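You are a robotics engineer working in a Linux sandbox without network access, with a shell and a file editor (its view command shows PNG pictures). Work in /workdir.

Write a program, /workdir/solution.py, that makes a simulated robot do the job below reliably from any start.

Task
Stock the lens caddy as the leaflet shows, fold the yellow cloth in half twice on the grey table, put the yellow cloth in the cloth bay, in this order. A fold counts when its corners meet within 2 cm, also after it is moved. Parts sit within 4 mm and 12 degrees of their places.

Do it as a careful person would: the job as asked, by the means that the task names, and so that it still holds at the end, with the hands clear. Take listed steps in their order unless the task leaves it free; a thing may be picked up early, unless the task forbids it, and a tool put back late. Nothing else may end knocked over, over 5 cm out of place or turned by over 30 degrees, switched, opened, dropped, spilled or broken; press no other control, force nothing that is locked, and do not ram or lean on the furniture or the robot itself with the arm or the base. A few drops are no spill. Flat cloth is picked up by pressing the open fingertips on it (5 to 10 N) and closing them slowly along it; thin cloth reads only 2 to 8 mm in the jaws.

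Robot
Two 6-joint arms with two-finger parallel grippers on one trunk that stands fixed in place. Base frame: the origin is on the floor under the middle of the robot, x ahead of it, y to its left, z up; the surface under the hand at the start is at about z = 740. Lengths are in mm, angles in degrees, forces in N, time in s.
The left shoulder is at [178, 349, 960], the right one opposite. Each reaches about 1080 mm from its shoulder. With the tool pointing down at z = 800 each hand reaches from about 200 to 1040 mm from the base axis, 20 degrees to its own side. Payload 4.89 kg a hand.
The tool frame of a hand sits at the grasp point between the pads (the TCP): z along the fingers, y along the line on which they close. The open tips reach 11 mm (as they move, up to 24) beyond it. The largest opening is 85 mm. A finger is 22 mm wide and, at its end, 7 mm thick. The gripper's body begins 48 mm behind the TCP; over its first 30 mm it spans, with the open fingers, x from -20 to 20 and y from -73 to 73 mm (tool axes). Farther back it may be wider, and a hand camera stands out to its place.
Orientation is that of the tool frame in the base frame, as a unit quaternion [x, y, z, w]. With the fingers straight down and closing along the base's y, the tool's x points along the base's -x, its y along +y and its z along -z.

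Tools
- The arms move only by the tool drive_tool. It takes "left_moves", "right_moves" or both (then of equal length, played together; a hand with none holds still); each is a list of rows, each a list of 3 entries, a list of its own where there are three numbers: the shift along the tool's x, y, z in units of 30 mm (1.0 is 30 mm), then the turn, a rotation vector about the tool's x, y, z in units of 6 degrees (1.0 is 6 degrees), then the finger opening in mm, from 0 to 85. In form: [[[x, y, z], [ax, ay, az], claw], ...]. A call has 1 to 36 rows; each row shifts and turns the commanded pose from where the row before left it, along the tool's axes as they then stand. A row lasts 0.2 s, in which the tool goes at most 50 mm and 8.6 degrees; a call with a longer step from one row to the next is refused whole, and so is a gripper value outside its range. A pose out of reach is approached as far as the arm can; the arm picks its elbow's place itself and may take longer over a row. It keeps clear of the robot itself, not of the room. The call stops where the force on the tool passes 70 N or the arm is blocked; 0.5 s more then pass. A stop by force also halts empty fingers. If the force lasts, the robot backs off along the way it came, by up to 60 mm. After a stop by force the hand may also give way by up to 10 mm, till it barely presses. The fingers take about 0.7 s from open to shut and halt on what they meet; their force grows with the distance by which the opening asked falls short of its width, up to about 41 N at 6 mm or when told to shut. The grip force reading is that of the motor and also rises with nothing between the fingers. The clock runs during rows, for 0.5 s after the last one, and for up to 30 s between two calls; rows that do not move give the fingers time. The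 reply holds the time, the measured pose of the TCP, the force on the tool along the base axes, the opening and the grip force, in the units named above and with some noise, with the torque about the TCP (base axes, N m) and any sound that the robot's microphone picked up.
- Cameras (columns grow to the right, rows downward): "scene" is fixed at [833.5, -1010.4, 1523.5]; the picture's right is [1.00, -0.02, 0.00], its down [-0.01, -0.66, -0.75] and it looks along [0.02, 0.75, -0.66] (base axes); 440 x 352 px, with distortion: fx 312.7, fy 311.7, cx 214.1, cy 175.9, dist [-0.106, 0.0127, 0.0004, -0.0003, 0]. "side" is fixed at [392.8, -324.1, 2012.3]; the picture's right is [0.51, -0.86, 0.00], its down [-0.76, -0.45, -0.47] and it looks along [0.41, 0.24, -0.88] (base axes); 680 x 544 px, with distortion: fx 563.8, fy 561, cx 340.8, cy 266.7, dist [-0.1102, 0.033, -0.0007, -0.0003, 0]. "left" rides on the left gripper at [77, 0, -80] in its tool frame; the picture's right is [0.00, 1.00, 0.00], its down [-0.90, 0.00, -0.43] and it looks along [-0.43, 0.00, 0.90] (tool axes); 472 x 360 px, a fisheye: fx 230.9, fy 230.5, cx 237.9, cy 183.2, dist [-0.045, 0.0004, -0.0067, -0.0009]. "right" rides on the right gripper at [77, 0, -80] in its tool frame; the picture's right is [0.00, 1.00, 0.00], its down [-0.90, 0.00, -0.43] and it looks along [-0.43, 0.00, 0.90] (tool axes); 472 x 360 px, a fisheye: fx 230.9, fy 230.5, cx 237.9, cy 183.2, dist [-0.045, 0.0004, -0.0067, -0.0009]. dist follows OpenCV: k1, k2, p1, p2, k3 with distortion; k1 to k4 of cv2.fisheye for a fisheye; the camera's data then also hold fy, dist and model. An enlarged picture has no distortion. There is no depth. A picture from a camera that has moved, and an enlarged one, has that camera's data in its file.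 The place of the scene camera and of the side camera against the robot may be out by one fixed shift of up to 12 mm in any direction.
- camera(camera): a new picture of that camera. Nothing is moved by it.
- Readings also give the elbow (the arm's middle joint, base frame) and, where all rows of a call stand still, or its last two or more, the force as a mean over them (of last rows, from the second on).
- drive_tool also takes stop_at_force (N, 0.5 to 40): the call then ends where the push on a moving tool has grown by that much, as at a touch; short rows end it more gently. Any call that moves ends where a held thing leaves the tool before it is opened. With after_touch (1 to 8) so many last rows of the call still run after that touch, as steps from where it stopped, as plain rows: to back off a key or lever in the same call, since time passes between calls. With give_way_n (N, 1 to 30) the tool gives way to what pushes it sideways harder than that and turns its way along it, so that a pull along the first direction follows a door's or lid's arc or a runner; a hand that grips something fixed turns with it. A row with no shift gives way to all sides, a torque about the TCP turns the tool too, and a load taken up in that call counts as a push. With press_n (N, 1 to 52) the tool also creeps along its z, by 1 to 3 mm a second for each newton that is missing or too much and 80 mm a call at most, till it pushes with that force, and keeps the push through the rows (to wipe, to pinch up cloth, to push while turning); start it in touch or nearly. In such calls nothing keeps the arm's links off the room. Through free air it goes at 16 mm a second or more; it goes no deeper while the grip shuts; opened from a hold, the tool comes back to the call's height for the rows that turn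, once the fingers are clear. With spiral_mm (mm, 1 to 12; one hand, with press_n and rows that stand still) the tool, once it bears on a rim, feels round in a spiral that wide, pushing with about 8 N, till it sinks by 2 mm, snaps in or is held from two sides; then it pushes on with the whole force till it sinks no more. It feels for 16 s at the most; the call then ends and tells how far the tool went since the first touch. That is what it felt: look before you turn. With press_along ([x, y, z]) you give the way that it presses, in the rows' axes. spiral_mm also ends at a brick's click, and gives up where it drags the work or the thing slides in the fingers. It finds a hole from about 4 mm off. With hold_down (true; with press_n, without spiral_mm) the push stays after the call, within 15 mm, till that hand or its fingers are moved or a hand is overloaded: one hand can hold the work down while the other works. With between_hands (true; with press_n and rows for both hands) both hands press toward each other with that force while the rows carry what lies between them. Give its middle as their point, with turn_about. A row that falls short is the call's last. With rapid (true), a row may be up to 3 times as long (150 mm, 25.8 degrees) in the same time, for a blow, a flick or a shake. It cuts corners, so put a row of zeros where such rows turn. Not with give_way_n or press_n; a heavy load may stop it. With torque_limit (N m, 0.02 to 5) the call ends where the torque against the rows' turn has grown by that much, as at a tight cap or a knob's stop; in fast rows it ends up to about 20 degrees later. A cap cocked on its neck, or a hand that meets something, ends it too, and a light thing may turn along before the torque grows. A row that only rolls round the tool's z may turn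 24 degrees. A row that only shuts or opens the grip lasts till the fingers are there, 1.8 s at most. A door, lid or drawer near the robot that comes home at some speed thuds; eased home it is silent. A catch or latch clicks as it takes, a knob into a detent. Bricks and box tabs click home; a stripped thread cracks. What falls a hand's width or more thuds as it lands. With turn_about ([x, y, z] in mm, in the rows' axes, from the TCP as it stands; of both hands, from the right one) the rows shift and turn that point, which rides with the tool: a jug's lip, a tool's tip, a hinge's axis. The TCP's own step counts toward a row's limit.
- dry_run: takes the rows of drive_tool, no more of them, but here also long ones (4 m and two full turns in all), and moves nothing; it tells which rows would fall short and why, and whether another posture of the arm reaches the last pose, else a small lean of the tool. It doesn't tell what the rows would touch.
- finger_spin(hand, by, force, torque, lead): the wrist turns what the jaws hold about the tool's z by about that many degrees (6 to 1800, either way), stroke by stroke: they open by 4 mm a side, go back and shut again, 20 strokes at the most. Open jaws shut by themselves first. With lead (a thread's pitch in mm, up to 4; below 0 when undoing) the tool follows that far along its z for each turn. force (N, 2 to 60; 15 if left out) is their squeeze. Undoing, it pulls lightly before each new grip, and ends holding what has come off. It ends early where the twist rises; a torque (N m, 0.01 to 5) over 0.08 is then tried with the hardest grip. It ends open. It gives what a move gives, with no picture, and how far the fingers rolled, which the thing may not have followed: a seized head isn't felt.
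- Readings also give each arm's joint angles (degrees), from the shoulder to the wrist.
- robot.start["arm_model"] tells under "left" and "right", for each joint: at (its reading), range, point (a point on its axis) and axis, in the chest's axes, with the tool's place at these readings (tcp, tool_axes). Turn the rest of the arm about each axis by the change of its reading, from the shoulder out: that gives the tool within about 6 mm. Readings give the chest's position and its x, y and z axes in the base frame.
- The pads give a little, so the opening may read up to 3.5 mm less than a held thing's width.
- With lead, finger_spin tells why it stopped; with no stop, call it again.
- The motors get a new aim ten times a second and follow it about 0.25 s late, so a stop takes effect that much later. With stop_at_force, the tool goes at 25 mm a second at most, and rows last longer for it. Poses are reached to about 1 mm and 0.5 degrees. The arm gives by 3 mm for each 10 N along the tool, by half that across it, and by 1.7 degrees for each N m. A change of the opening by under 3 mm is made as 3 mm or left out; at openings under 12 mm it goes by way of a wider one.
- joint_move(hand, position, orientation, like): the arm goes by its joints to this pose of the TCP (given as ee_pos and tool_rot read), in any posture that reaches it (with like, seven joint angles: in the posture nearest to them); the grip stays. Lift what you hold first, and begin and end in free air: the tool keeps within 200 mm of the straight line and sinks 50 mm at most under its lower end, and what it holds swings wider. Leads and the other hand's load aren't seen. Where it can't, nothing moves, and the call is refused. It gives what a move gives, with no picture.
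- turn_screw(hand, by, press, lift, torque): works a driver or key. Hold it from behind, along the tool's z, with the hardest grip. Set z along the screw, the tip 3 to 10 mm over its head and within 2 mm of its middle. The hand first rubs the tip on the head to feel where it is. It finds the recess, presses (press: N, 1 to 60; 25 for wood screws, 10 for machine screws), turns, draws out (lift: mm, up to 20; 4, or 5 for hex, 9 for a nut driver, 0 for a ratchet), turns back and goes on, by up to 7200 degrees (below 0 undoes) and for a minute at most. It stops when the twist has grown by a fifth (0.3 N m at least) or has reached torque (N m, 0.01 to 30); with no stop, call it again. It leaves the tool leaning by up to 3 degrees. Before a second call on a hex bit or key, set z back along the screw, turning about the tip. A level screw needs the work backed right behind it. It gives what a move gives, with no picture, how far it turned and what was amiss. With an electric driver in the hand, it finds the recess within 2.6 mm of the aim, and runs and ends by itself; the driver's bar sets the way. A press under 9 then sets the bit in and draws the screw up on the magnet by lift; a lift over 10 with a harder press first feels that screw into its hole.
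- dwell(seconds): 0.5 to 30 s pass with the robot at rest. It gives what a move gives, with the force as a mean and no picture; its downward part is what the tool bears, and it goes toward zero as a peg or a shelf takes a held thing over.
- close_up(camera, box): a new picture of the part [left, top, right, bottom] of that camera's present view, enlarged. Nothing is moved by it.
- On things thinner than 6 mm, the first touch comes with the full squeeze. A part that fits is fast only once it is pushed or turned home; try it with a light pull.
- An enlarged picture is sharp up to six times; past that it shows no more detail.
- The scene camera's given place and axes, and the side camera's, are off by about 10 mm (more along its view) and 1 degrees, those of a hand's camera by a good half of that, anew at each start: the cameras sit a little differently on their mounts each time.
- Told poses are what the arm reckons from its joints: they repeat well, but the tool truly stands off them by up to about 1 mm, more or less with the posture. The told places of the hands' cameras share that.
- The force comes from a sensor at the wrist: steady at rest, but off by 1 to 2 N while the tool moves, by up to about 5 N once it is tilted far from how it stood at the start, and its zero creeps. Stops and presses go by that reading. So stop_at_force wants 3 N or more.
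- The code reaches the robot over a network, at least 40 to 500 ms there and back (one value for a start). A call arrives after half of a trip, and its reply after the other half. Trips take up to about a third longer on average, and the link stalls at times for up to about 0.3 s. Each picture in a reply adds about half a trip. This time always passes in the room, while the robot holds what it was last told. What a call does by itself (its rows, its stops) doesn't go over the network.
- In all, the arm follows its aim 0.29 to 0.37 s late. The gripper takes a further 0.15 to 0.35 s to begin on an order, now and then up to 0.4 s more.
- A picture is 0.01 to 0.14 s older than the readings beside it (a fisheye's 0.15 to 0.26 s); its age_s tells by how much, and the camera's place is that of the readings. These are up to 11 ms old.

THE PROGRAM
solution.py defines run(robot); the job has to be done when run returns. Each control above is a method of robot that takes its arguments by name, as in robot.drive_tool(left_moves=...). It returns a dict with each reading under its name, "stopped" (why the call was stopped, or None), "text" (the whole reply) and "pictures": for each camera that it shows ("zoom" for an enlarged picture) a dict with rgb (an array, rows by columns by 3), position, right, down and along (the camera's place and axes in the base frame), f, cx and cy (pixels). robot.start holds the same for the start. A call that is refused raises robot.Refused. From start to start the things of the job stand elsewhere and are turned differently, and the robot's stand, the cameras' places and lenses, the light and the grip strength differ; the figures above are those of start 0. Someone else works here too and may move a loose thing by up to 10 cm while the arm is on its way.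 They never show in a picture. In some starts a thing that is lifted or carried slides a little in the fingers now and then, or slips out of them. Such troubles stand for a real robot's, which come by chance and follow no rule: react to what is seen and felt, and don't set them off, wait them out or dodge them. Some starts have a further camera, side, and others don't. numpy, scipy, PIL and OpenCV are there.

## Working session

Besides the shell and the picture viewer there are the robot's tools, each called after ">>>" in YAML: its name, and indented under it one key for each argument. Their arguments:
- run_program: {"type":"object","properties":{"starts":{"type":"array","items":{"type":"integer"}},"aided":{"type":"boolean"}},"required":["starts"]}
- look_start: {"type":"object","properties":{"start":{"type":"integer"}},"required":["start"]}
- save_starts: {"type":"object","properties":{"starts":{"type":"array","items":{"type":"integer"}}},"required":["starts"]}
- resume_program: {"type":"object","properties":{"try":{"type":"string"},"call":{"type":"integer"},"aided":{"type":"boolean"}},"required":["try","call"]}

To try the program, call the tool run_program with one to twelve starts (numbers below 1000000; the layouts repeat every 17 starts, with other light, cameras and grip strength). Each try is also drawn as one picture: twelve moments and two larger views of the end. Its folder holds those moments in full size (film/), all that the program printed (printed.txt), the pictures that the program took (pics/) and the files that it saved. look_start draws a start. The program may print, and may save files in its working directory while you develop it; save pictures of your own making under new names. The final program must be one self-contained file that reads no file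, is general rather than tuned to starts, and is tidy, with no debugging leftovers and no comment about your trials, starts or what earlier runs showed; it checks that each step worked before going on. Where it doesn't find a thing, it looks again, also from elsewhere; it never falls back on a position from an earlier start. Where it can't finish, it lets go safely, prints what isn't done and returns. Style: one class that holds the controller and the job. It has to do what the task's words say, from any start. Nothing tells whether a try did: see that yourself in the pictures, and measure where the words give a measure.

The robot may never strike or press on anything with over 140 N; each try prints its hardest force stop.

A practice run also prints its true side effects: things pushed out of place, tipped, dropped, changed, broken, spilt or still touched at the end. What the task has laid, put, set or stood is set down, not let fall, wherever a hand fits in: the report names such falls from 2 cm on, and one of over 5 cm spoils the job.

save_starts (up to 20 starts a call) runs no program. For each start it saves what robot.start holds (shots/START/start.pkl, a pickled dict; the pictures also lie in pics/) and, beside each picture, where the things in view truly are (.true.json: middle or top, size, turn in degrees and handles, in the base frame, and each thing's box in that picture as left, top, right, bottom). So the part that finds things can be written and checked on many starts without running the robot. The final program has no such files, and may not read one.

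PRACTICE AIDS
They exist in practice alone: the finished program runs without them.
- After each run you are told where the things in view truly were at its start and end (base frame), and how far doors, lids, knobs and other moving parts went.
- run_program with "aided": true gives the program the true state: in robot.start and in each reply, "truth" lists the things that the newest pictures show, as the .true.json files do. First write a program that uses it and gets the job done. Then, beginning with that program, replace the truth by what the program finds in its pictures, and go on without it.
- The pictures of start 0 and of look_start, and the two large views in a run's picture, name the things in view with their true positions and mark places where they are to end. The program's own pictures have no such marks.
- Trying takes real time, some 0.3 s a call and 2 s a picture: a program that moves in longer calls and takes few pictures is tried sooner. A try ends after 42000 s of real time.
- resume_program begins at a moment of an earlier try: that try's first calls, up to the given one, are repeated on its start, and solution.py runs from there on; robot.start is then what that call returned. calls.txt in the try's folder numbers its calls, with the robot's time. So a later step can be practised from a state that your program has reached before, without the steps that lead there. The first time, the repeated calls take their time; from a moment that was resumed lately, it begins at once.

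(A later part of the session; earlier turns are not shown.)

View /tmp/a.png

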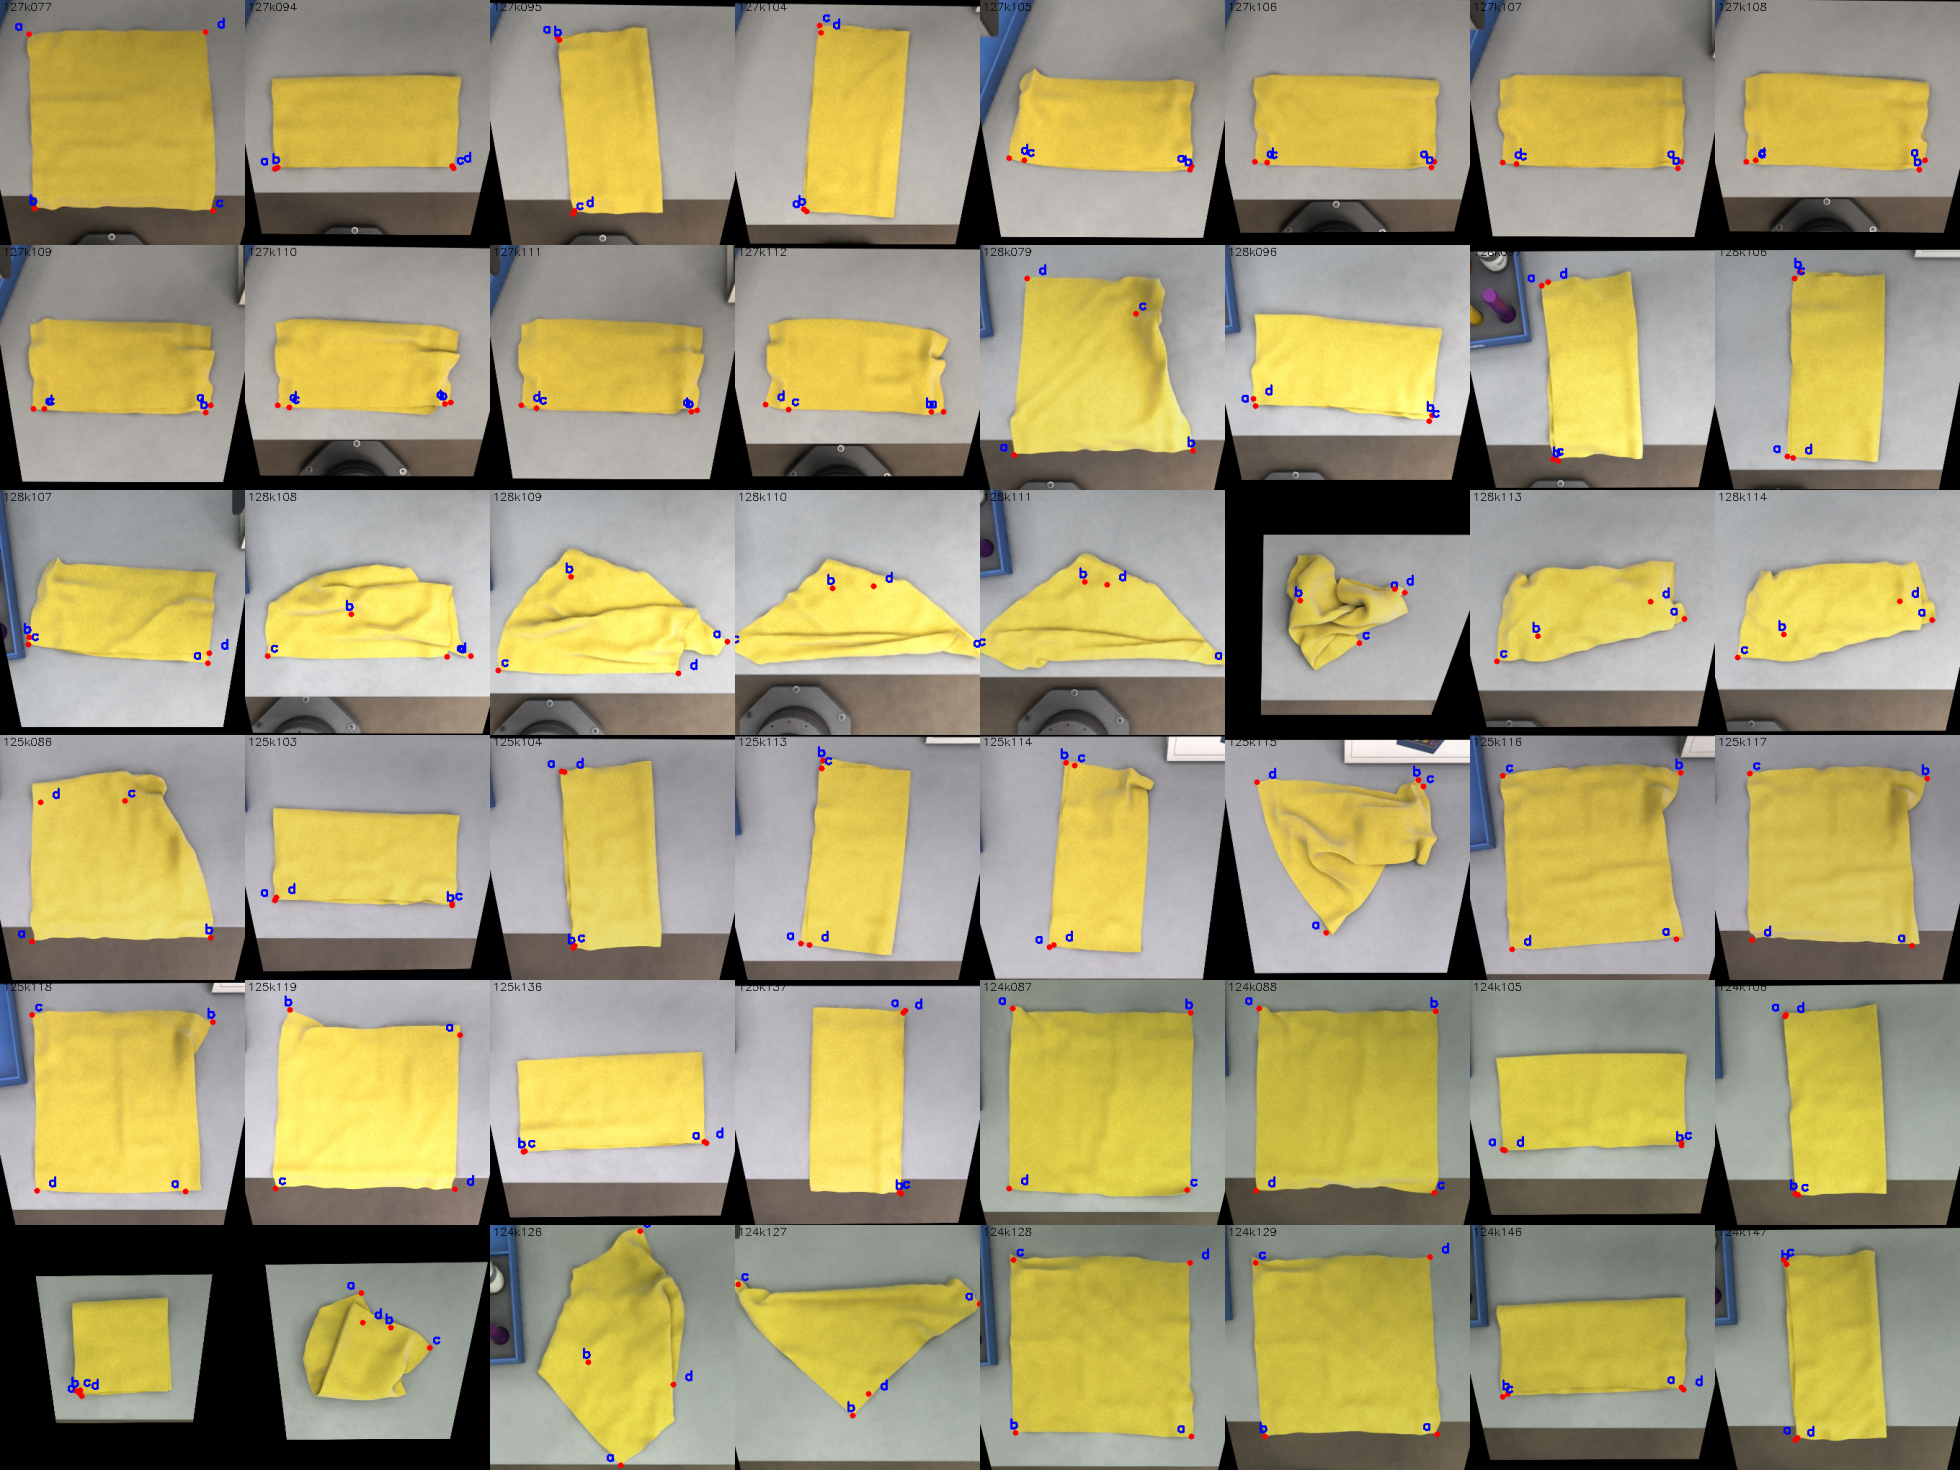

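```bash
cd /workdir && ls && wc -l src/*.py && cat src/00_head.py
```

```text
__pycache__
at.sh
b.sh
base.py
build.sh
cal0.py
cal1.py
cal2.py
cx.py
dec.py
dec2.py
devlib.py
e0.py
e1.py
e10.py
e11.py
e12.py
e13.py
e14.py
e15.py
e16.py
e17.py
e18.py
e19.py
e2.py
e20.py
e21.py
e22.py
e3.py
e4.py
e5.py
e6.py
e7.py
e8.py
e9.py
ed.py
ex.py
ex_stock.py
final.py
final_049.py
final_050.py
fmt1.py
lg.sh
lib.py
looks.pkl
mock.py
mock2.py
mock3.py
mont.py
mounts005.pkl
pics
replay.py
runs
seq.py
sh2.sh
shots
show.sh
solution.py
sq.py
src
src_old_0130
src_old_0320
src_old_0755
src_old_0810
src_old_1030
src_old_1300
src_old_1320
src_old_1600
src_old_1900
src_old_1930
src_old_2120
src_old_2150
start0
strip.py
t1.py
t10.py
t100.py
t101.py
t102.py
t103.py
t104.py
t105.py
t106.py
t107.py
t108.py
t109.py
t11.py
t110.py
t111.py
t112.py
t113.py
t114.py
t115.py
t116.py
t12.py
t13.py
t2.py
t20.py
t21.py
t22.py
t23.py
t24.py
t25.py
t26.py
t27.py
t3.py
t30.py
t31.py
t32.py
t33.py
t34.py
t35.py
t36.py
t4.py
t40.py
t41.py
t42.py
t43.py
t44.py
t45.py
t46.py
t5.py
t50.py
t51.py
t6.py
t60.py
t61.py
t62.py
t63.py
t64.py
t65.py
t66.py
t7.py
t70.py
t71.py
t72.py
t73.py
t74.py
t75.py
t76.py
t8.py
t80.py
t81.py
t9.py
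t90.py
t91.py
t92.py
t93.py
t94.py
t95.py
t96.py
t97.py
t98.py
t99.py
twofold.pkl
v.py
   152 src/00_head.py
    43 src/05_init.py
   198 src/10_motion.py
    44 src/15_room.py
   240 src/20_camera.py
    66 src/25_table.py
    92 src/30_caddy.py
    64 src/40_shapes.py
   226 src/45_spot.py
   385 src/50_stock.py
    56 src/55_arms.py
   202 src/60_cloth_see.py
   230 src/65_cloth_hands.py
   147 src/70_spread.py
   213 src/72_edge.py
   210 src/75_fold.py
   139 src/80_job.py
   140 src/dev.py
  2847 total
"""Stock the lens caddy, fold the yellow cloth twice and lay it in the cloth bay.

Lengths are in mm and angles in degrees. A hand's pose is the array
[x, y, z, yaw, pitch, roll] in the base frame: at zero angles the fingers point
down, close along y and have the camera behind them; pitch leans the fingers
ahead and roll leans them to the left. A body is a pair (origin, rotation).
"""
from itertools import combinations, islice, product

import cv2
import numpy as np
from scipy import ndimage
from scipy.optimize import least_squares
from scipy.spatial.distance import cdist
from scipy.spatial.transform import Rotation

HANDS = ("left", "right")
WORKER = "left"
SIDE = {"left": 1.0, "right": -1.0}
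OTHER = {"left": "right", "right": "left"}
HOME = {hand: np.array([430.0, SIDE[hand] * 480, 1080.0, 0, 0, 0]) for hand in HANDS}
UP = np.array([0.0, 0.0, 1.0])
AROUND = np.vstack([np.eye(3), -np.eye(3)])
FINGERS_DOWN = Rotation.from_quat([0, 1, 0, 0])
TABLE_Z = 740.0
TRAVEL_Z = 930.0
# A carried part's foot passes this high over the table: above the tallest part in its hole.
CARRY = 114.0
# Above this height the window's frame stands out over the table's back edge.
WINDOW_Z, WINDOW_FRAME = 1170.0, 40.0

# The hand's camera: its place and a line of sight that passes the fingers (tool frame).
CAMERA_PLACE = np.array([77.0, 0.0, -80.0])
SIGHT = np.array([-0.17, 0.0, 0.985])
# Yaw, distance, lean and side step of the views that tell how a camera sits on its mount.
CALIBRATION_VIEWS = ((0, 310, 0, 130), (0, 310, 0, -130), (-60, 300, -20, 0), (-125, 220, 0, 0),
                     (0, 215, 0, 0), (0, 330, 25, 0), (70, 300, -15, 0), (125, 220, 0, 0))

# The arm: tool to wrist, the wrist's two offsets, and the span of the two long links.
WRIST_BACK, WRIST_ASIDE, WRIST_AHEAD, ARM_SPAN = 242.0, 134.0, 100.0, 817.0
# The wrist's first joint has to stay ahead of or above this point, as x and z from the shoulder's axis.
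TRUNK_CORNER = np.array([205.0, -100.0])

# Balls (x, y, z in the tool frame, and radius) that fill a nearly shut hand and its camera.
HAND_BALLS = np.array([(0, y, z, radius) for z, aside, radius in ((8, 12, 16), (-20, 22, 22), (-55, 42, 26))
                       for y in (-aside, aside)]
                      + [(0, 0, -100, 46), (0, 0, -145, 46), (50, 0, -92, 26), (80, 0, -87, 32)], float)
ARM_GAP = 25.0
LEANS = [lean for lean in product(range(-48, 49, 8), repeat=2) if np.hypot(*lean) < 52]
# Both hands work best near this place.
WORKPLACE = np.array([450.0, 0.0, TABLE_Z])

# The caddy, in its own frame: x across it, y towards the cloth bay, z up from the table.
CADDY_HALF = np.array([91.0, 158.0])
CADDY_TOP, CADDY_FLOOR, FOAM_TOP = 27.5, 4.0, 22.0
FOAM_MIDDLE = np.array([0.0, -86.0, FOAM_TOP])
BAY_MIDDLE = np.array([0.0, 69.0, CADDY_FLOOR])
BAY_HALF = np.array([87.0, 85.0])

# The parts in the leaflet's order. hole: x, y and radius in the caddy's frame.
# profile: (height, radius, colour from there on) up the outline of the round part.
# hold: height of the fingertips over the part's foot, and the width that they meet.
# mark: the colour that tells the part from afar, if it has one, and the height of its middle.
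PARTS = {
    "spare lens": dict(
        hole=(-55.0, -54.0, 27.0), hold=(26.0, 52.0), mark=("dusky", 32.0),
        profile=[(0, 25, "black"), (2, 26, "black"), (40.5, 26, "black"), (42, 24.5, "brown"),
                 (42, 21, "black"), (38, 21, "any")]),
    "air blower": dict(
        hole=(10.0, -54.0, 21.0), hold=(29.5, 39.0), mark=("orange", 32.0),
        profile=[(0, 17.5, "orange"), (6, 19.5, "orange"), (41.5, 19.5, "orange"), (55, 15.5, "orange"),
                 (63.5, 6.2, "black"), (98, 2, "black")]),
    "wipes tin": dict(
        hole=(64.0, -54.0, 16.0), hold=(34.0, 31.0), mark=(None, 28.0),
        profile=[(0, 15, "steel"), (23.5, 15, "white"), (44, 15, "steel"), (44, 15.5, "steel"),
                 (54, 15.5, "steel"), (56, 14.8, "steel")]),
    "lens fluid bottle": dict(
        hole=(-64.0, -124.0, 17.0), hold=(30.0, 32.0), mark=("green", 34.0),
        profile=[(0, 16, "white"), (20.5, 16, "green"), (47, 16, "white"), (51.5, 16, "white"),
                 (58.5, 7.5, "green"), (72, 7.5, "green"), (80, 3.5, "green")]),
    "swab tube": dict(
        hole=(-15.0, -124.0, 13.0), hold=(50.0, 26.0), mark=("red", 72.0),
        profile=[(0, 12, "white"), (63.5, 12, "red"), (63.5, 13, "red"), (75, 13, "red"), (76, 12, "red")]),
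    "lens brush": dict(
        hole=(27.0, -124.0, 10.0), hold=(28.0, 18.0), mark=("yellow", 22.0),
        profile=[(0, 9, "yellow"), (44, 9, "yellow"), (45, 7.5, "steel"), (57, 7.5, "brown"),
                 (68, 9.5, "brown"), (76, 7.5, "brown")]),
    "inspection torch": dict(
        hole=(68.0, -124.0, 12.0), hold=(44.0, 17.0), mark=("purple", 37.0),
        profile=[(0, 11, "purple"), (17.5, 11, "purple"), (26, 8.5, "purple"), (71, 8.5, "purple"),
                 (74, 7, "purple")]),
}
# The parts are sought this far from the table's left edge.
PARTS_REACH = 800.0
# A part that stops less than this above its place is in its hole and has only slid in the fingers.
SUNK = 9.0
# How far the jaws shut past a part's width to hold it, and open past it to let it go.
SQUEEZE, RELEASE = 5.5, 8.0

# The cloth's side, and the opening with which the fingertips are set on it.
CLOTH, PINCH = 250.0, 32.0
# How high the hands come in over it, and how far it is drawn along the table.
HOVER, DRAG = 80.0, 45.0
# How high the fingertips hold it where it is drawn along and set down.
LOW = 12.0
# How far the cloth is made to stand out over the table's edge, and how far from its corners it is clamped.
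TAB, INSET = 18.0, 14.0
# The opening with which the fingertips slide it, and how far below the table's top the lower one comes in to clamp it.
STRADDLE, UNDER = 80.0, 35.0
# How far before and above the edge that fingertip stands as the jaws shut.
GAP = 3.0
# The hands' way in a fold, as distance from the table's edge, height, and swing from their lean in the clamp:
# till the cloth hangs before the table, till its end has been drawn in, and back over the fold.
FOLD_HANG = ((0, 40, 0), (20, 160, -25), (-25, 270, -35))
FOLD_DRAW = ((-30, 125, -35), (60, 115, -35), (200, 115, -30))
# That leaves its end this far from the edge, and farther by as much as the jaws hold of it.
TRAILING = 25.0
# From there on the distance counts from where the corners meet.
FOLD_BACK = ((110, 115, -25), (55, 85, -12), (22, 50, 0))
FOLD_DOWN = ((10, 28, 0), (4, 10, 0))
# Where a fold is given up: over the edge again to lay the cloth out flat, or, if it has slipped
# from a hand, up and down over the table.
LAY_OUT = ((70, 250, -35), (-25, 270, -35), (-30, 125, -35), (40, 50, -35), (215, 24, -40), (240, 10, -45))
SET_DOWN = ((0, 370, -30), (110, 370, -30), (110, 200, -30), (200, 15, -35))
STOW_ASIDE, STOW_BACK, STOW_TURN = 0.0, 14.0, 0.0
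# The hand's way up with the folded cloth.
STOW_LIFT = ((-3, 35, 0), (50, 150, -25), (60, 235, -35))
# The hand's way over the bay's wall: distance from the bay's middle, height and swing.
OVER_WALL = ((120, 235, -35), (120, 150, -35), (110, 110, -35), (50, 70, -28), (-10, 45, -18),
             (-35, CADDY_FLOOR + 10, -10))
# The corners of the folded cloth may be seen to lie this far apart: the picture doesn't show all of it.
MOST_GAPE = 14.0
# How often it may be handled: in all, and for one fold before it is laid out anew.
MOST_STEPS, MOST_TRIES = 60, 6

# The leaflet's easel: half its width, its depth, and how far back and up its top edge lies.
EASEL_HALF, EASEL_DEPTH, EASEL_TOP = 210.0, 195.0, np.array([150.0, 0.0, 265.0])

# Hue range, least saturation and least brightness (the table's is 1) of each colour.
COLOURS = {
    "red": (-15, 12, 0.4, 0.3), "orange": (13, 33, 0.55, 0.35), "yellow": (36, 68, 0.36, 0.2),
    "green": (120, 165, 0.29, 0.25), "blue": (200, 236, 0.4, 0.15), "violet": (242, 268, 0.22, 0.05),
    "purple": (272, 320, 0.3, 0.15),
}


class Job:
    """The controller of both arms and the job that they do."""

    class Unfinished(Exception):
        """A step could not be done."""
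```

```bash
cd /workdir && cat src/80_job.py src/75_fold.py
```

```text
    # ----------------------------------------------------------------- the job

    def prepare(self):
        """Finds the table and the things on it, and how both hands' cameras sit."""
        self.find_table()
        self.find_things()
        for _ in range(2):
            self.park(WORKER)
            if self.calibrate(OTHER[WORKER]):
                break
            self.park(OTHER[WORKER])
            self.find_things()
        self.park(OTHER[WORKER])

    def stock_caddy(self):
        """Puts every part into its hole, in the leaflet's order."""
        for name in PARTS:
            if name not in self.stocked:
                self.stock(name)

    def check_stock(self):
        """Looks, from one side after another, whether every part has stayed in its hole, and puts back what hasn't."""
        self.check_room()
        missing = list(PARTS)
        for turn in (0, 90, -90):
            if missing and self.go_see(self.in_caddy(FOAM_MIDDLE) + 20 * UP, 290, turn, 0):
                picture = self.look(WORKER, self.foam_corners()[:, None] + [0 * UP, 80 * UP])
                missing = [name for name in missing if not self.in_hole(name, picture)]
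        self.note("doubtful", missing)
        for name in missing:
            if not self.check_seat(name):
                self.parts.pop(name, None)
        self.stock_caddy()

    def survey_room(self):
        """Brings the map of the table up to date; returns the place near which the cloth lies, or None."""
        pictures = self.overview("right")
        self.leaflet = self.spot_leaflet(pictures)
        self.map_room()
        points = self.spot_cloth(pictures)
        return np.median(points, 0) if len(points) else None

    def check_room(self):
        """Makes sure that the caddy still stands where it did."""
        self.park(OTHER[WORKER])
        if not self.check_caddy():
            self.find_things()
        self.map_room()

    def slack(self):
        """By what share the demands on the cloth are eased, as the steps that are left run out."""
        return np.interp(len(self.steps), [MOST_STEPS / 2, MOST_STEPS], [0, 0.6])

    def side_to_take(self, cloth):
        """The side by which the cloth can be folded or stowed as it lies now; None if it has to be laid out anew."""
        sides = self.sides(cloth)
        if self.folds:
            if self.stowed or not self.neat(cloth):
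                return None
            if self.folds == 2:
                outward = self.turn(self.open_heading + self.crease + STOW_TURN).apply(AROUND[0])[:2]
                return min(sides, key=lambda side: self.inward(cloth, side) @ outward)
            short = [side for side in sides if np.linalg.norm(side[0] - side[1]) < 0.75 * CLOTH]
            return min(short, default=None,
                       key=lambda side: abs(self.heading(self.inward(cloth, side))) / 20 + self.curl(cloth, side))
        offered = self.steps[-1:] == [self.offer]
        flaws = np.array([self.flaw(cloth, side) for side in sides]) * [0.7 if offered else 1, 1.2, 1.2, 1.2]
        fit = flaws.min() < 1 + self.slack() and cloth["area"] > 0.65
        return sides[0 if flaws[0] < 1 else flaws.argmin()] if fit else None

    def next_step(self, cloth):
        """The step that the cloth is ready for, and the side that it concerns."""
        side, edge = self.side_to_take(cloth), self.table[0][0]
        if side is not None and self.steps[-1:] == [self.offer] and (side[:, 0] < edge).all():
            return self.stow if self.folds == 2 else self.fold, side
        if side is None or self.tries >= MOST_TRIES:
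            return (self.shake_out,)
        return self.draw_in if cloth["outline"][:, 0].min() < edge + 2 else self.offer, side

    def fold_and_stow(self):
        """Folds the cloth twice and puts it into the bay, laying it out anew whenever a step has turned out badly."""
        self.find_edge()
        near = self.survey_room()
        while len(self.steps) < MOST_STEPS and not self.dev_late():
            cloth = self.find_cloth(near)
            self.pairs("folds %d" % self.folds)
            self.stowed = self.ground(cloth["middle"]) > TABLE_Z
            if self.stowed and self.folds == 2 and self.in_bay(cloth) and self.neat(cloth):
                return
            step, *side = self.next_step(cloth)
            self.steps.append(step)
            self.tries += 1
            self.note("STEP", step.__name__, len(self.steps), cloth["area"])
            self.dev_step(step)
            near = step(cloth, *side)
        raise self.Unfinished("the cloth could not be folded neatly")

    def clear_hands(self):
        """Sets down whatever the hands still hold, and draws them back."""
        if self.held:
            self.set_down()
        if self.pinched:
            self.unpinch(False)
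        if self.clamped:
            self.give_up()
        self.assemble({})

    def undone(self):
        """What is missing from the job."""
        missing = [f"the {name} is not in its hole" for name in PARTS if name not in self.stocked]
        missing += ["the cloth is not folded twice"] * (self.folds < 2)
        return missing + ["the cloth is not in its bay"] * (not self.stowed)

    def attempt(self, step):
        """Tells whether a step ran to its end, and says why if it didn't."""
        try:
            step()
        except (self.Unfinished, self.robot.Refused, ArithmeticError, LookupError, ValueError) as trouble:
            print(f"{step.__name__} stopped: {trouble}")
            import traceback; self.note("UNFINISHED", trouble, traceback.format_exc())  # DEV
            return False
        return True

    def complete(self, step):
        """Tries a step up to three times, letting go safely after each failure; tells whether it ran to its end."""
        for _ in range(3):
            if self.attempt(step):
                return True
            self.attempt(self.clear_hands)
        return False

    def do(self):
        """Does the job as far as it can be done, and tells what is left."""
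        for step in (self.prepare, self.stock_caddy, self.check_stock, self.fold_and_stow, self.check_stock):
            if not self.complete(step):
                break
        self.attempt(self.clear_hands)
        print("Not done: " + "; ".join(self.undone()) if self.undone() else "The job is done.")

    # ------------------------------------------------- folding it and stowing it

    def plan_fold(self, lane, width):
        """The cost of folding a cloth of this width at this y, and the rotation in which each hand clamps it."""
        span = width - 2 * INSET
        cost, poses = self.easiest({hand: self.clamp_options(hand, lane + SIDE[hand] * span / 2, [SIDE[hand]])
                                    for hand in HANDS})
        if poses is None:
            return cost, None
        flats = {hand: self.attitude(pose) for hand, pose in poses.items()}
        farthest = self.stations(FOLD_DRAW, np.array([self.table[0][0], lane, TABLE_Z]))[-1]
        return cost + self.face_stance(flats, *farthest, span)[0] / 2, flats

    def corner_ways(self, hand, heading):
        """The ways out of the cloth's corner on the robot's side and a hand's, if the cloth lies along a heading."""
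        return self.turn(heading).apply([[-1, 0, 0], [0, SIDE[hand], 0]])

    def see_corner(self, hand, guess, heading):
        """That corner near a guess, as the hand's camera shows it; or None.

        Returns where on the table it appears, the cloth's points round it, and the picture.
        """
        ways = self.corner_ways(hand, heading)
        grid = np.r_[guess[:2], TABLE_Z + 2] + self.plane((-60, -80), (60, 50), 1.0, 0)[..., :2] @ ways
        picture = self.look(hand, grid[::20, ::20])
        mask = self.cloth_mask(picture, self.project(picture, grid), 300)
        self.keep("free", dict(p=picture, guess=guess, t=self.truth("yellow cloth")))
        if mask is None:
            return None
        reach = grid[mask] @ ways.sum(0)
        corner = grid[mask][reach >= reach.max() - 2].mean(0)
        self.note("free", picture=picture, marks=corner)
        return corner, grid[mask], picture

    def tab_corners(self, cloth, side):
        """Where the corners of the side that stands out over the table's edge would be if they didn't droop.

        The cloth's map and the hands' cameras show them from different directions. None if they can't be clamped.
        """
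        edge, above, corners = self.table[0][0], cloth["picture"]["eye"], []
        for hand, mapped in zip(HANDS, side):
            view = self.see_corner(hand, mapped, 0)
            if view is None:
                return None
            eye = view[2]["eye"]
            rays = np.array([np.r_[mapped, TABLE_Z + 2] - above, eye - view[0]])
            x, y, z = eye - np.linalg.lstsq(rays.T, eye - above, rcond=None)[0][1] * rays[1]
            corners.append([edge - 1 - np.sign(edge - x) * np.hypot(edge - x, z - TABLE_Z - 2), y, TABLE_Z])
            self.note("tab", hand, edge - x, z - TABLE_Z, y, mapped, view[0], "L", edge - corners[-1][0])
        corners = np.array(corners)
        return corners if np.abs([edge - TAB - 2 - corners[:, 0], side[:, 1] - corners[:, 1]]).max() < 11 else None

    def fold(self, cloth, side):
        """Folds the cloth, whose near side stands out over the table's edge, in half.

        It is lifted by that side's corners and its other half is drawn in over the edge, which smooths it.
        Returns the place near which it then lies.
        """
        def lanes(corners):
            return {hand: corner[1] - SIDE[hand] * INSET for hand, corner in zip(HANDS, corners)}

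        origin = np.array([self.table[0][0], side[:, 1].mean(), TABLE_Z])
        _, flats = self.plan_fold(origin[1], np.ptp(side[:, 1]))
        self.note("fold", _, side - [origin[0], 0], *[self.pose_of(hand, origin, flat)[3:] for hand, flat in (flats or {}).items()])
        corners = self.tab_corners(cloth, side) if flats and self.approach(flats, lanes(side)) else None
        if corners is None or not self.clamp(flats, lanes(corners)):
            return cloth["middle"]
        origin[1] = self.station[0][1]
        if not (self.carry(*self.stations(FOLD_HANG, origin), step=20.0, rest=5) and not self.dev_peek("hang")
                and self.carry(*self.stations(FOLD_DRAW, origin), step=18.0, rest=3)
                and self.bring_corners_together(corners - origin + [GAP, 0, 0])):
            return self.give_up()
        self.dev_peek("placed")
        self.open_heading = 180 + self.station[1] - 45 * self.folds * self.open_side()
        self.crease = self.station[1] - self.open_heading
        self.folds, self.tries = self.folds + 1, 0
        self.unclamp(32)
        return self.station[0] + [50, 0, 0]

    def open_side(self):
        """1 if the cloth's own corners lie on its left, -1 if on its right."""
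        return 1 if self.wrap(self.open_heading) > 0 else -1

    def bring_corners_together(self, held):
        """Lays the held corners, given from the middle between the fingertips, back on those that lie on the table.

        Those shift as the cloth bends over, so they are looked at anew on the way. Tells whether they lay well.
        """
        free = np.array([self.table[0][0] + TRAILING, self.station[0][1], TABLE_Z]) + held * [-1, 1, 0]
        # A cloth that is folded once has its own corners only on its open side, two in a pair.
        shares, pair = 0.5 + self.folds * self.open_side() * np.array([0.5, -0.5]), np.zeros((2, 3))
        bias = np.array([1.0, 1.5 * self.open_side(), 1.0] if self.folds else [-2.0, 0.0, -2.0])
        for way, step, most in ((FOLD_BACK, 12.0, 13), (FOLD_DOWN, 5.0, 20), (FOLD_DOWN[-1:], 3.0, 20)):
            self.dev_peek("look")
            views = [self.see_corner(hand, guess, self.station[1]) for hand, guess in zip(HANDS, free)]
            if None in views:
                return False
            guesses, free = free, np.array([corner for corner, _, _ in views])
            heading = self.heading(free[0] - free[1]) - self.heading(held[0] - held[1])
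            flaws = [self.bluntness(points, corner, self.corner_ways(hand, heading))
                     for hand, share, (corner, points, _) in zip(HANDS, shares, views) if share]
            flaws.append(abs(np.linalg.norm(held[0] - held[1]) - np.linalg.norm(free[0] - free[1])))
            flaws.append((free - guesses)[:, 0].max() - 9)
            corner, _, picture = views[shares.argmax()]
            if self.folds and way is FOLD_BACK:
                pair = self.stagger(picture, corner, self.corner_ways(HANDS[shares.argmax()], heading))
                flaws.append(np.linalg.norm(pair[0] - pair[1]))
                self.note("pair", pair - corner)
            inward = pair.mean(0) - pair[np.linalg.norm(pair - corner, axis=1).argmin()]
            self.dev_free(free[:, :2], flaws, (free - guesses)[:, :2])
            meeting = shares @ (free - self.turn(heading).apply(held)) + inward + bias
            if (max(flaws) > most + 8 * self.slack()
                    or not self.carry(*self.stations(way, meeting, heading), step=step, rest=3)):
                return False
        return True

    def give_up(self):
        """Lays the clamped cloth down where there is most room; returns the place near which it then lies."""
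        # That shifts the layers of a folded cloth, so it will have to be laid out anew.
        self.tries += MOST_TRIES if self.folds else 1
        self.note("GIVE UP", *[self.width(hand) for hand in self.clamped])
        way, plans = LAY_OUT if len(self.clamped) > 1 and self.holds_cloth() else SET_DOWN, []
        for lane in range(-300, 41, 40):
            stations = self.stations(way, np.array([self.table[0][0], lane, TABLE_Z]))
            room = self.leeway(stations[-1][0] + self.footprint((10, 140), (-150, 140))).min()
            costs = [min(cost, 300) for cost, _ in self.route(self.clamped, stations, self.span)]
            cost = np.mean(costs) + max(costs) / 2 + abs(lane - self.station[0][1]) / 30 + max(0, 20 - room)
            plans.append((cost, stations))
        for station in min(plans, key=lambda plan: plan[0])[1]:
            self.carry(station, step=15.0)
        self.unclamp(0)
        return self.station[0] - [100, 0, 0]

    def misfit(self, cloth):
        """How far the cloth's outline is from that of a neatly folded one. Up to 1 it will do."""
        seen = np.linalg.norm(self.rectangle(cloth), axis=1)
        gaps = (seen.prod() - cloth["area"] * CLOTH ** 2) / seen.sum()
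        self.note("misfit", seen, gaps, cloth["area"], np.percentile(cloth["height"][cloth["depth"] > 4], [5, 50, 95, 99]))
        sides, leeway, most = ([129.5, 258], [6, 12], 8) if self.folds == 1 else ([130, 131], [7.5, 8], 5)
        return max(*(np.abs(seen - sides) / leeway), gaps / most)

    def gape(self, cloth):
        """How far apart the four corners of the twice folded cloth are seen to lie, beside and over each other."""
        ways = np.array([self.unit(np.r_[way, 0]) for way in self.rectangle(cloth)])
        ways *= np.sign(ways @ self.turn(self.open_heading).apply(AROUND[0]))[:, None]
        outline = np.insert(cloth["outline"], 2, cloth["middle"][2], axis=1)
        corner = outline[np.argmax(outline @ ways.sum(0))]
        pair = self.stagger(cloth["picture"], corner, ways)
        near = (np.linalg.norm(cloth["grid"] - corner, axis=-1) < 12) & (cloth["depth"] > 0)
        self.note("gape", corner, pair - corner, np.percentile(cloth["height"][near], 75), picture=cloth["picture"], marks=pair)
        return np.hypot(np.linalg.norm(pair[0] - pair[1]), max(0.0, np.percentile(cloth["height"][near], 75)))

    def neat(self, cloth):
        """Whether the cloth lies folded as well as it has to. In the bay its outline may be a little less even."""
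        return (self.misfit(cloth) < 1 + 0.25 * self.stowed + self.slack()
                and (self.folds == 1 or self.gape(cloth) < MOST_GAPE * (1 + self.slack())))

    def plan_stow(self, lane):
        """The cost of stowing the cloth from this y, the hand's rotation and y in the clamp, and the stations.

        The cloth is held a little aside of its middle, towards its corners.
        """
        aside = STOW_ASIDE * self.open_side()
        origin, plans = np.array([self.table[0][0], lane + aside, TABLE_Z]), []
        for hand in HANDS:
            for cost, pose, _ in islice(self.allowed(hand, self.clamp_options(hand, origin[1], (1, -1)), (0,)), 10):
                flats = {hand: self.attitude(pose)}
                for way in self.caddy[1].apply(AROUND[[0, 1, 3]]):
                    middle = self.in_caddy(BAY_MIDDLE * [1, 1, 0]) + aside * np.cross(UP, way)
                    heading = self.wrap(self.heading(way), -30)
                    stations = self.stations(STOW_LIFT, origin) + self.stations(OVER_WALL, middle, heading)
                    plans.append((cost + 3 * self.face_stance(flats, *stations[-1], 0)[0], flats, stations))
        best = np.inf, None, None, None
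        for cost, flats, stations in sorted(plans, key=lambda plan: plan[0]):
            if cost < best[0] - 5:
                costs = [cost for cost, _ in self.route(flats, stations, 0)]
                best = min(best, (cost + np.mean(costs), flats, origin[1], stations), key=lambda plan: plan[0])
        return best

    def stow(self, cloth, side):
        """Takes the folded cloth by its open side, which stands out over the table's edge, and lays it into the bay.

        Returns the place near which it then lies.
        """
        self.check_room()
        _, flats, lane, stations = self.plan_stow(side[:, 1].mean())
        self.note("stow", _, lane, side - [self.table[0][0], 0], flats and [(h, self.pose_of(h, WORKPLACE, f)[3:]) for h, f in flats.items()], stations and stations[-1])
        if flats is None or np.abs(self.table[0][0] - TAB - 2 - side[:, 0]).max() > 9:
            return cloth["middle"]
        lanes = dict.fromkeys(flats, lane)
        if not (self.approach(flats, lanes) and self.unshifted(*flats, cloth) and self.clamp(flats, lanes)):
            return cloth["middle"]
        if not (self.carry(*stations[:3], step=15.0, rest=3) and not self.dev_peek("hang")
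                and self.carry(*stations[3:5], step=20.0, rest=3)):
            return self.give_up()
        self.dev_peek("wall")
        self.carry(*stations[5:], step=10.0, rest=2)
        self.dev_peek("placed")
        if self.dev_dips(stations): return self.station[0] - [70, 0, 0]  # DEV
        self.open_heading += self.station[1]
        self.unclamp(STOW_BACK)
        return self.in_caddy(BAY_MIDDLE)

    def in_bay(self, cloth):
        """Whether the cloth lies on the bay's floor, within its walls."""
        outline = np.c_[cloth["outline"], np.full(len(cloth["outline"]), TABLE_Z)]
        local = self.caddy[1].inv().apply(outline - self.caddy[0]) - BAY_MIDDLE
        self.note("in bay", local[:, :2].min(0), local[:, :2].max(0))
        return (np.abs(local[:, :2]) < BAY_HALF + 2).all()
```

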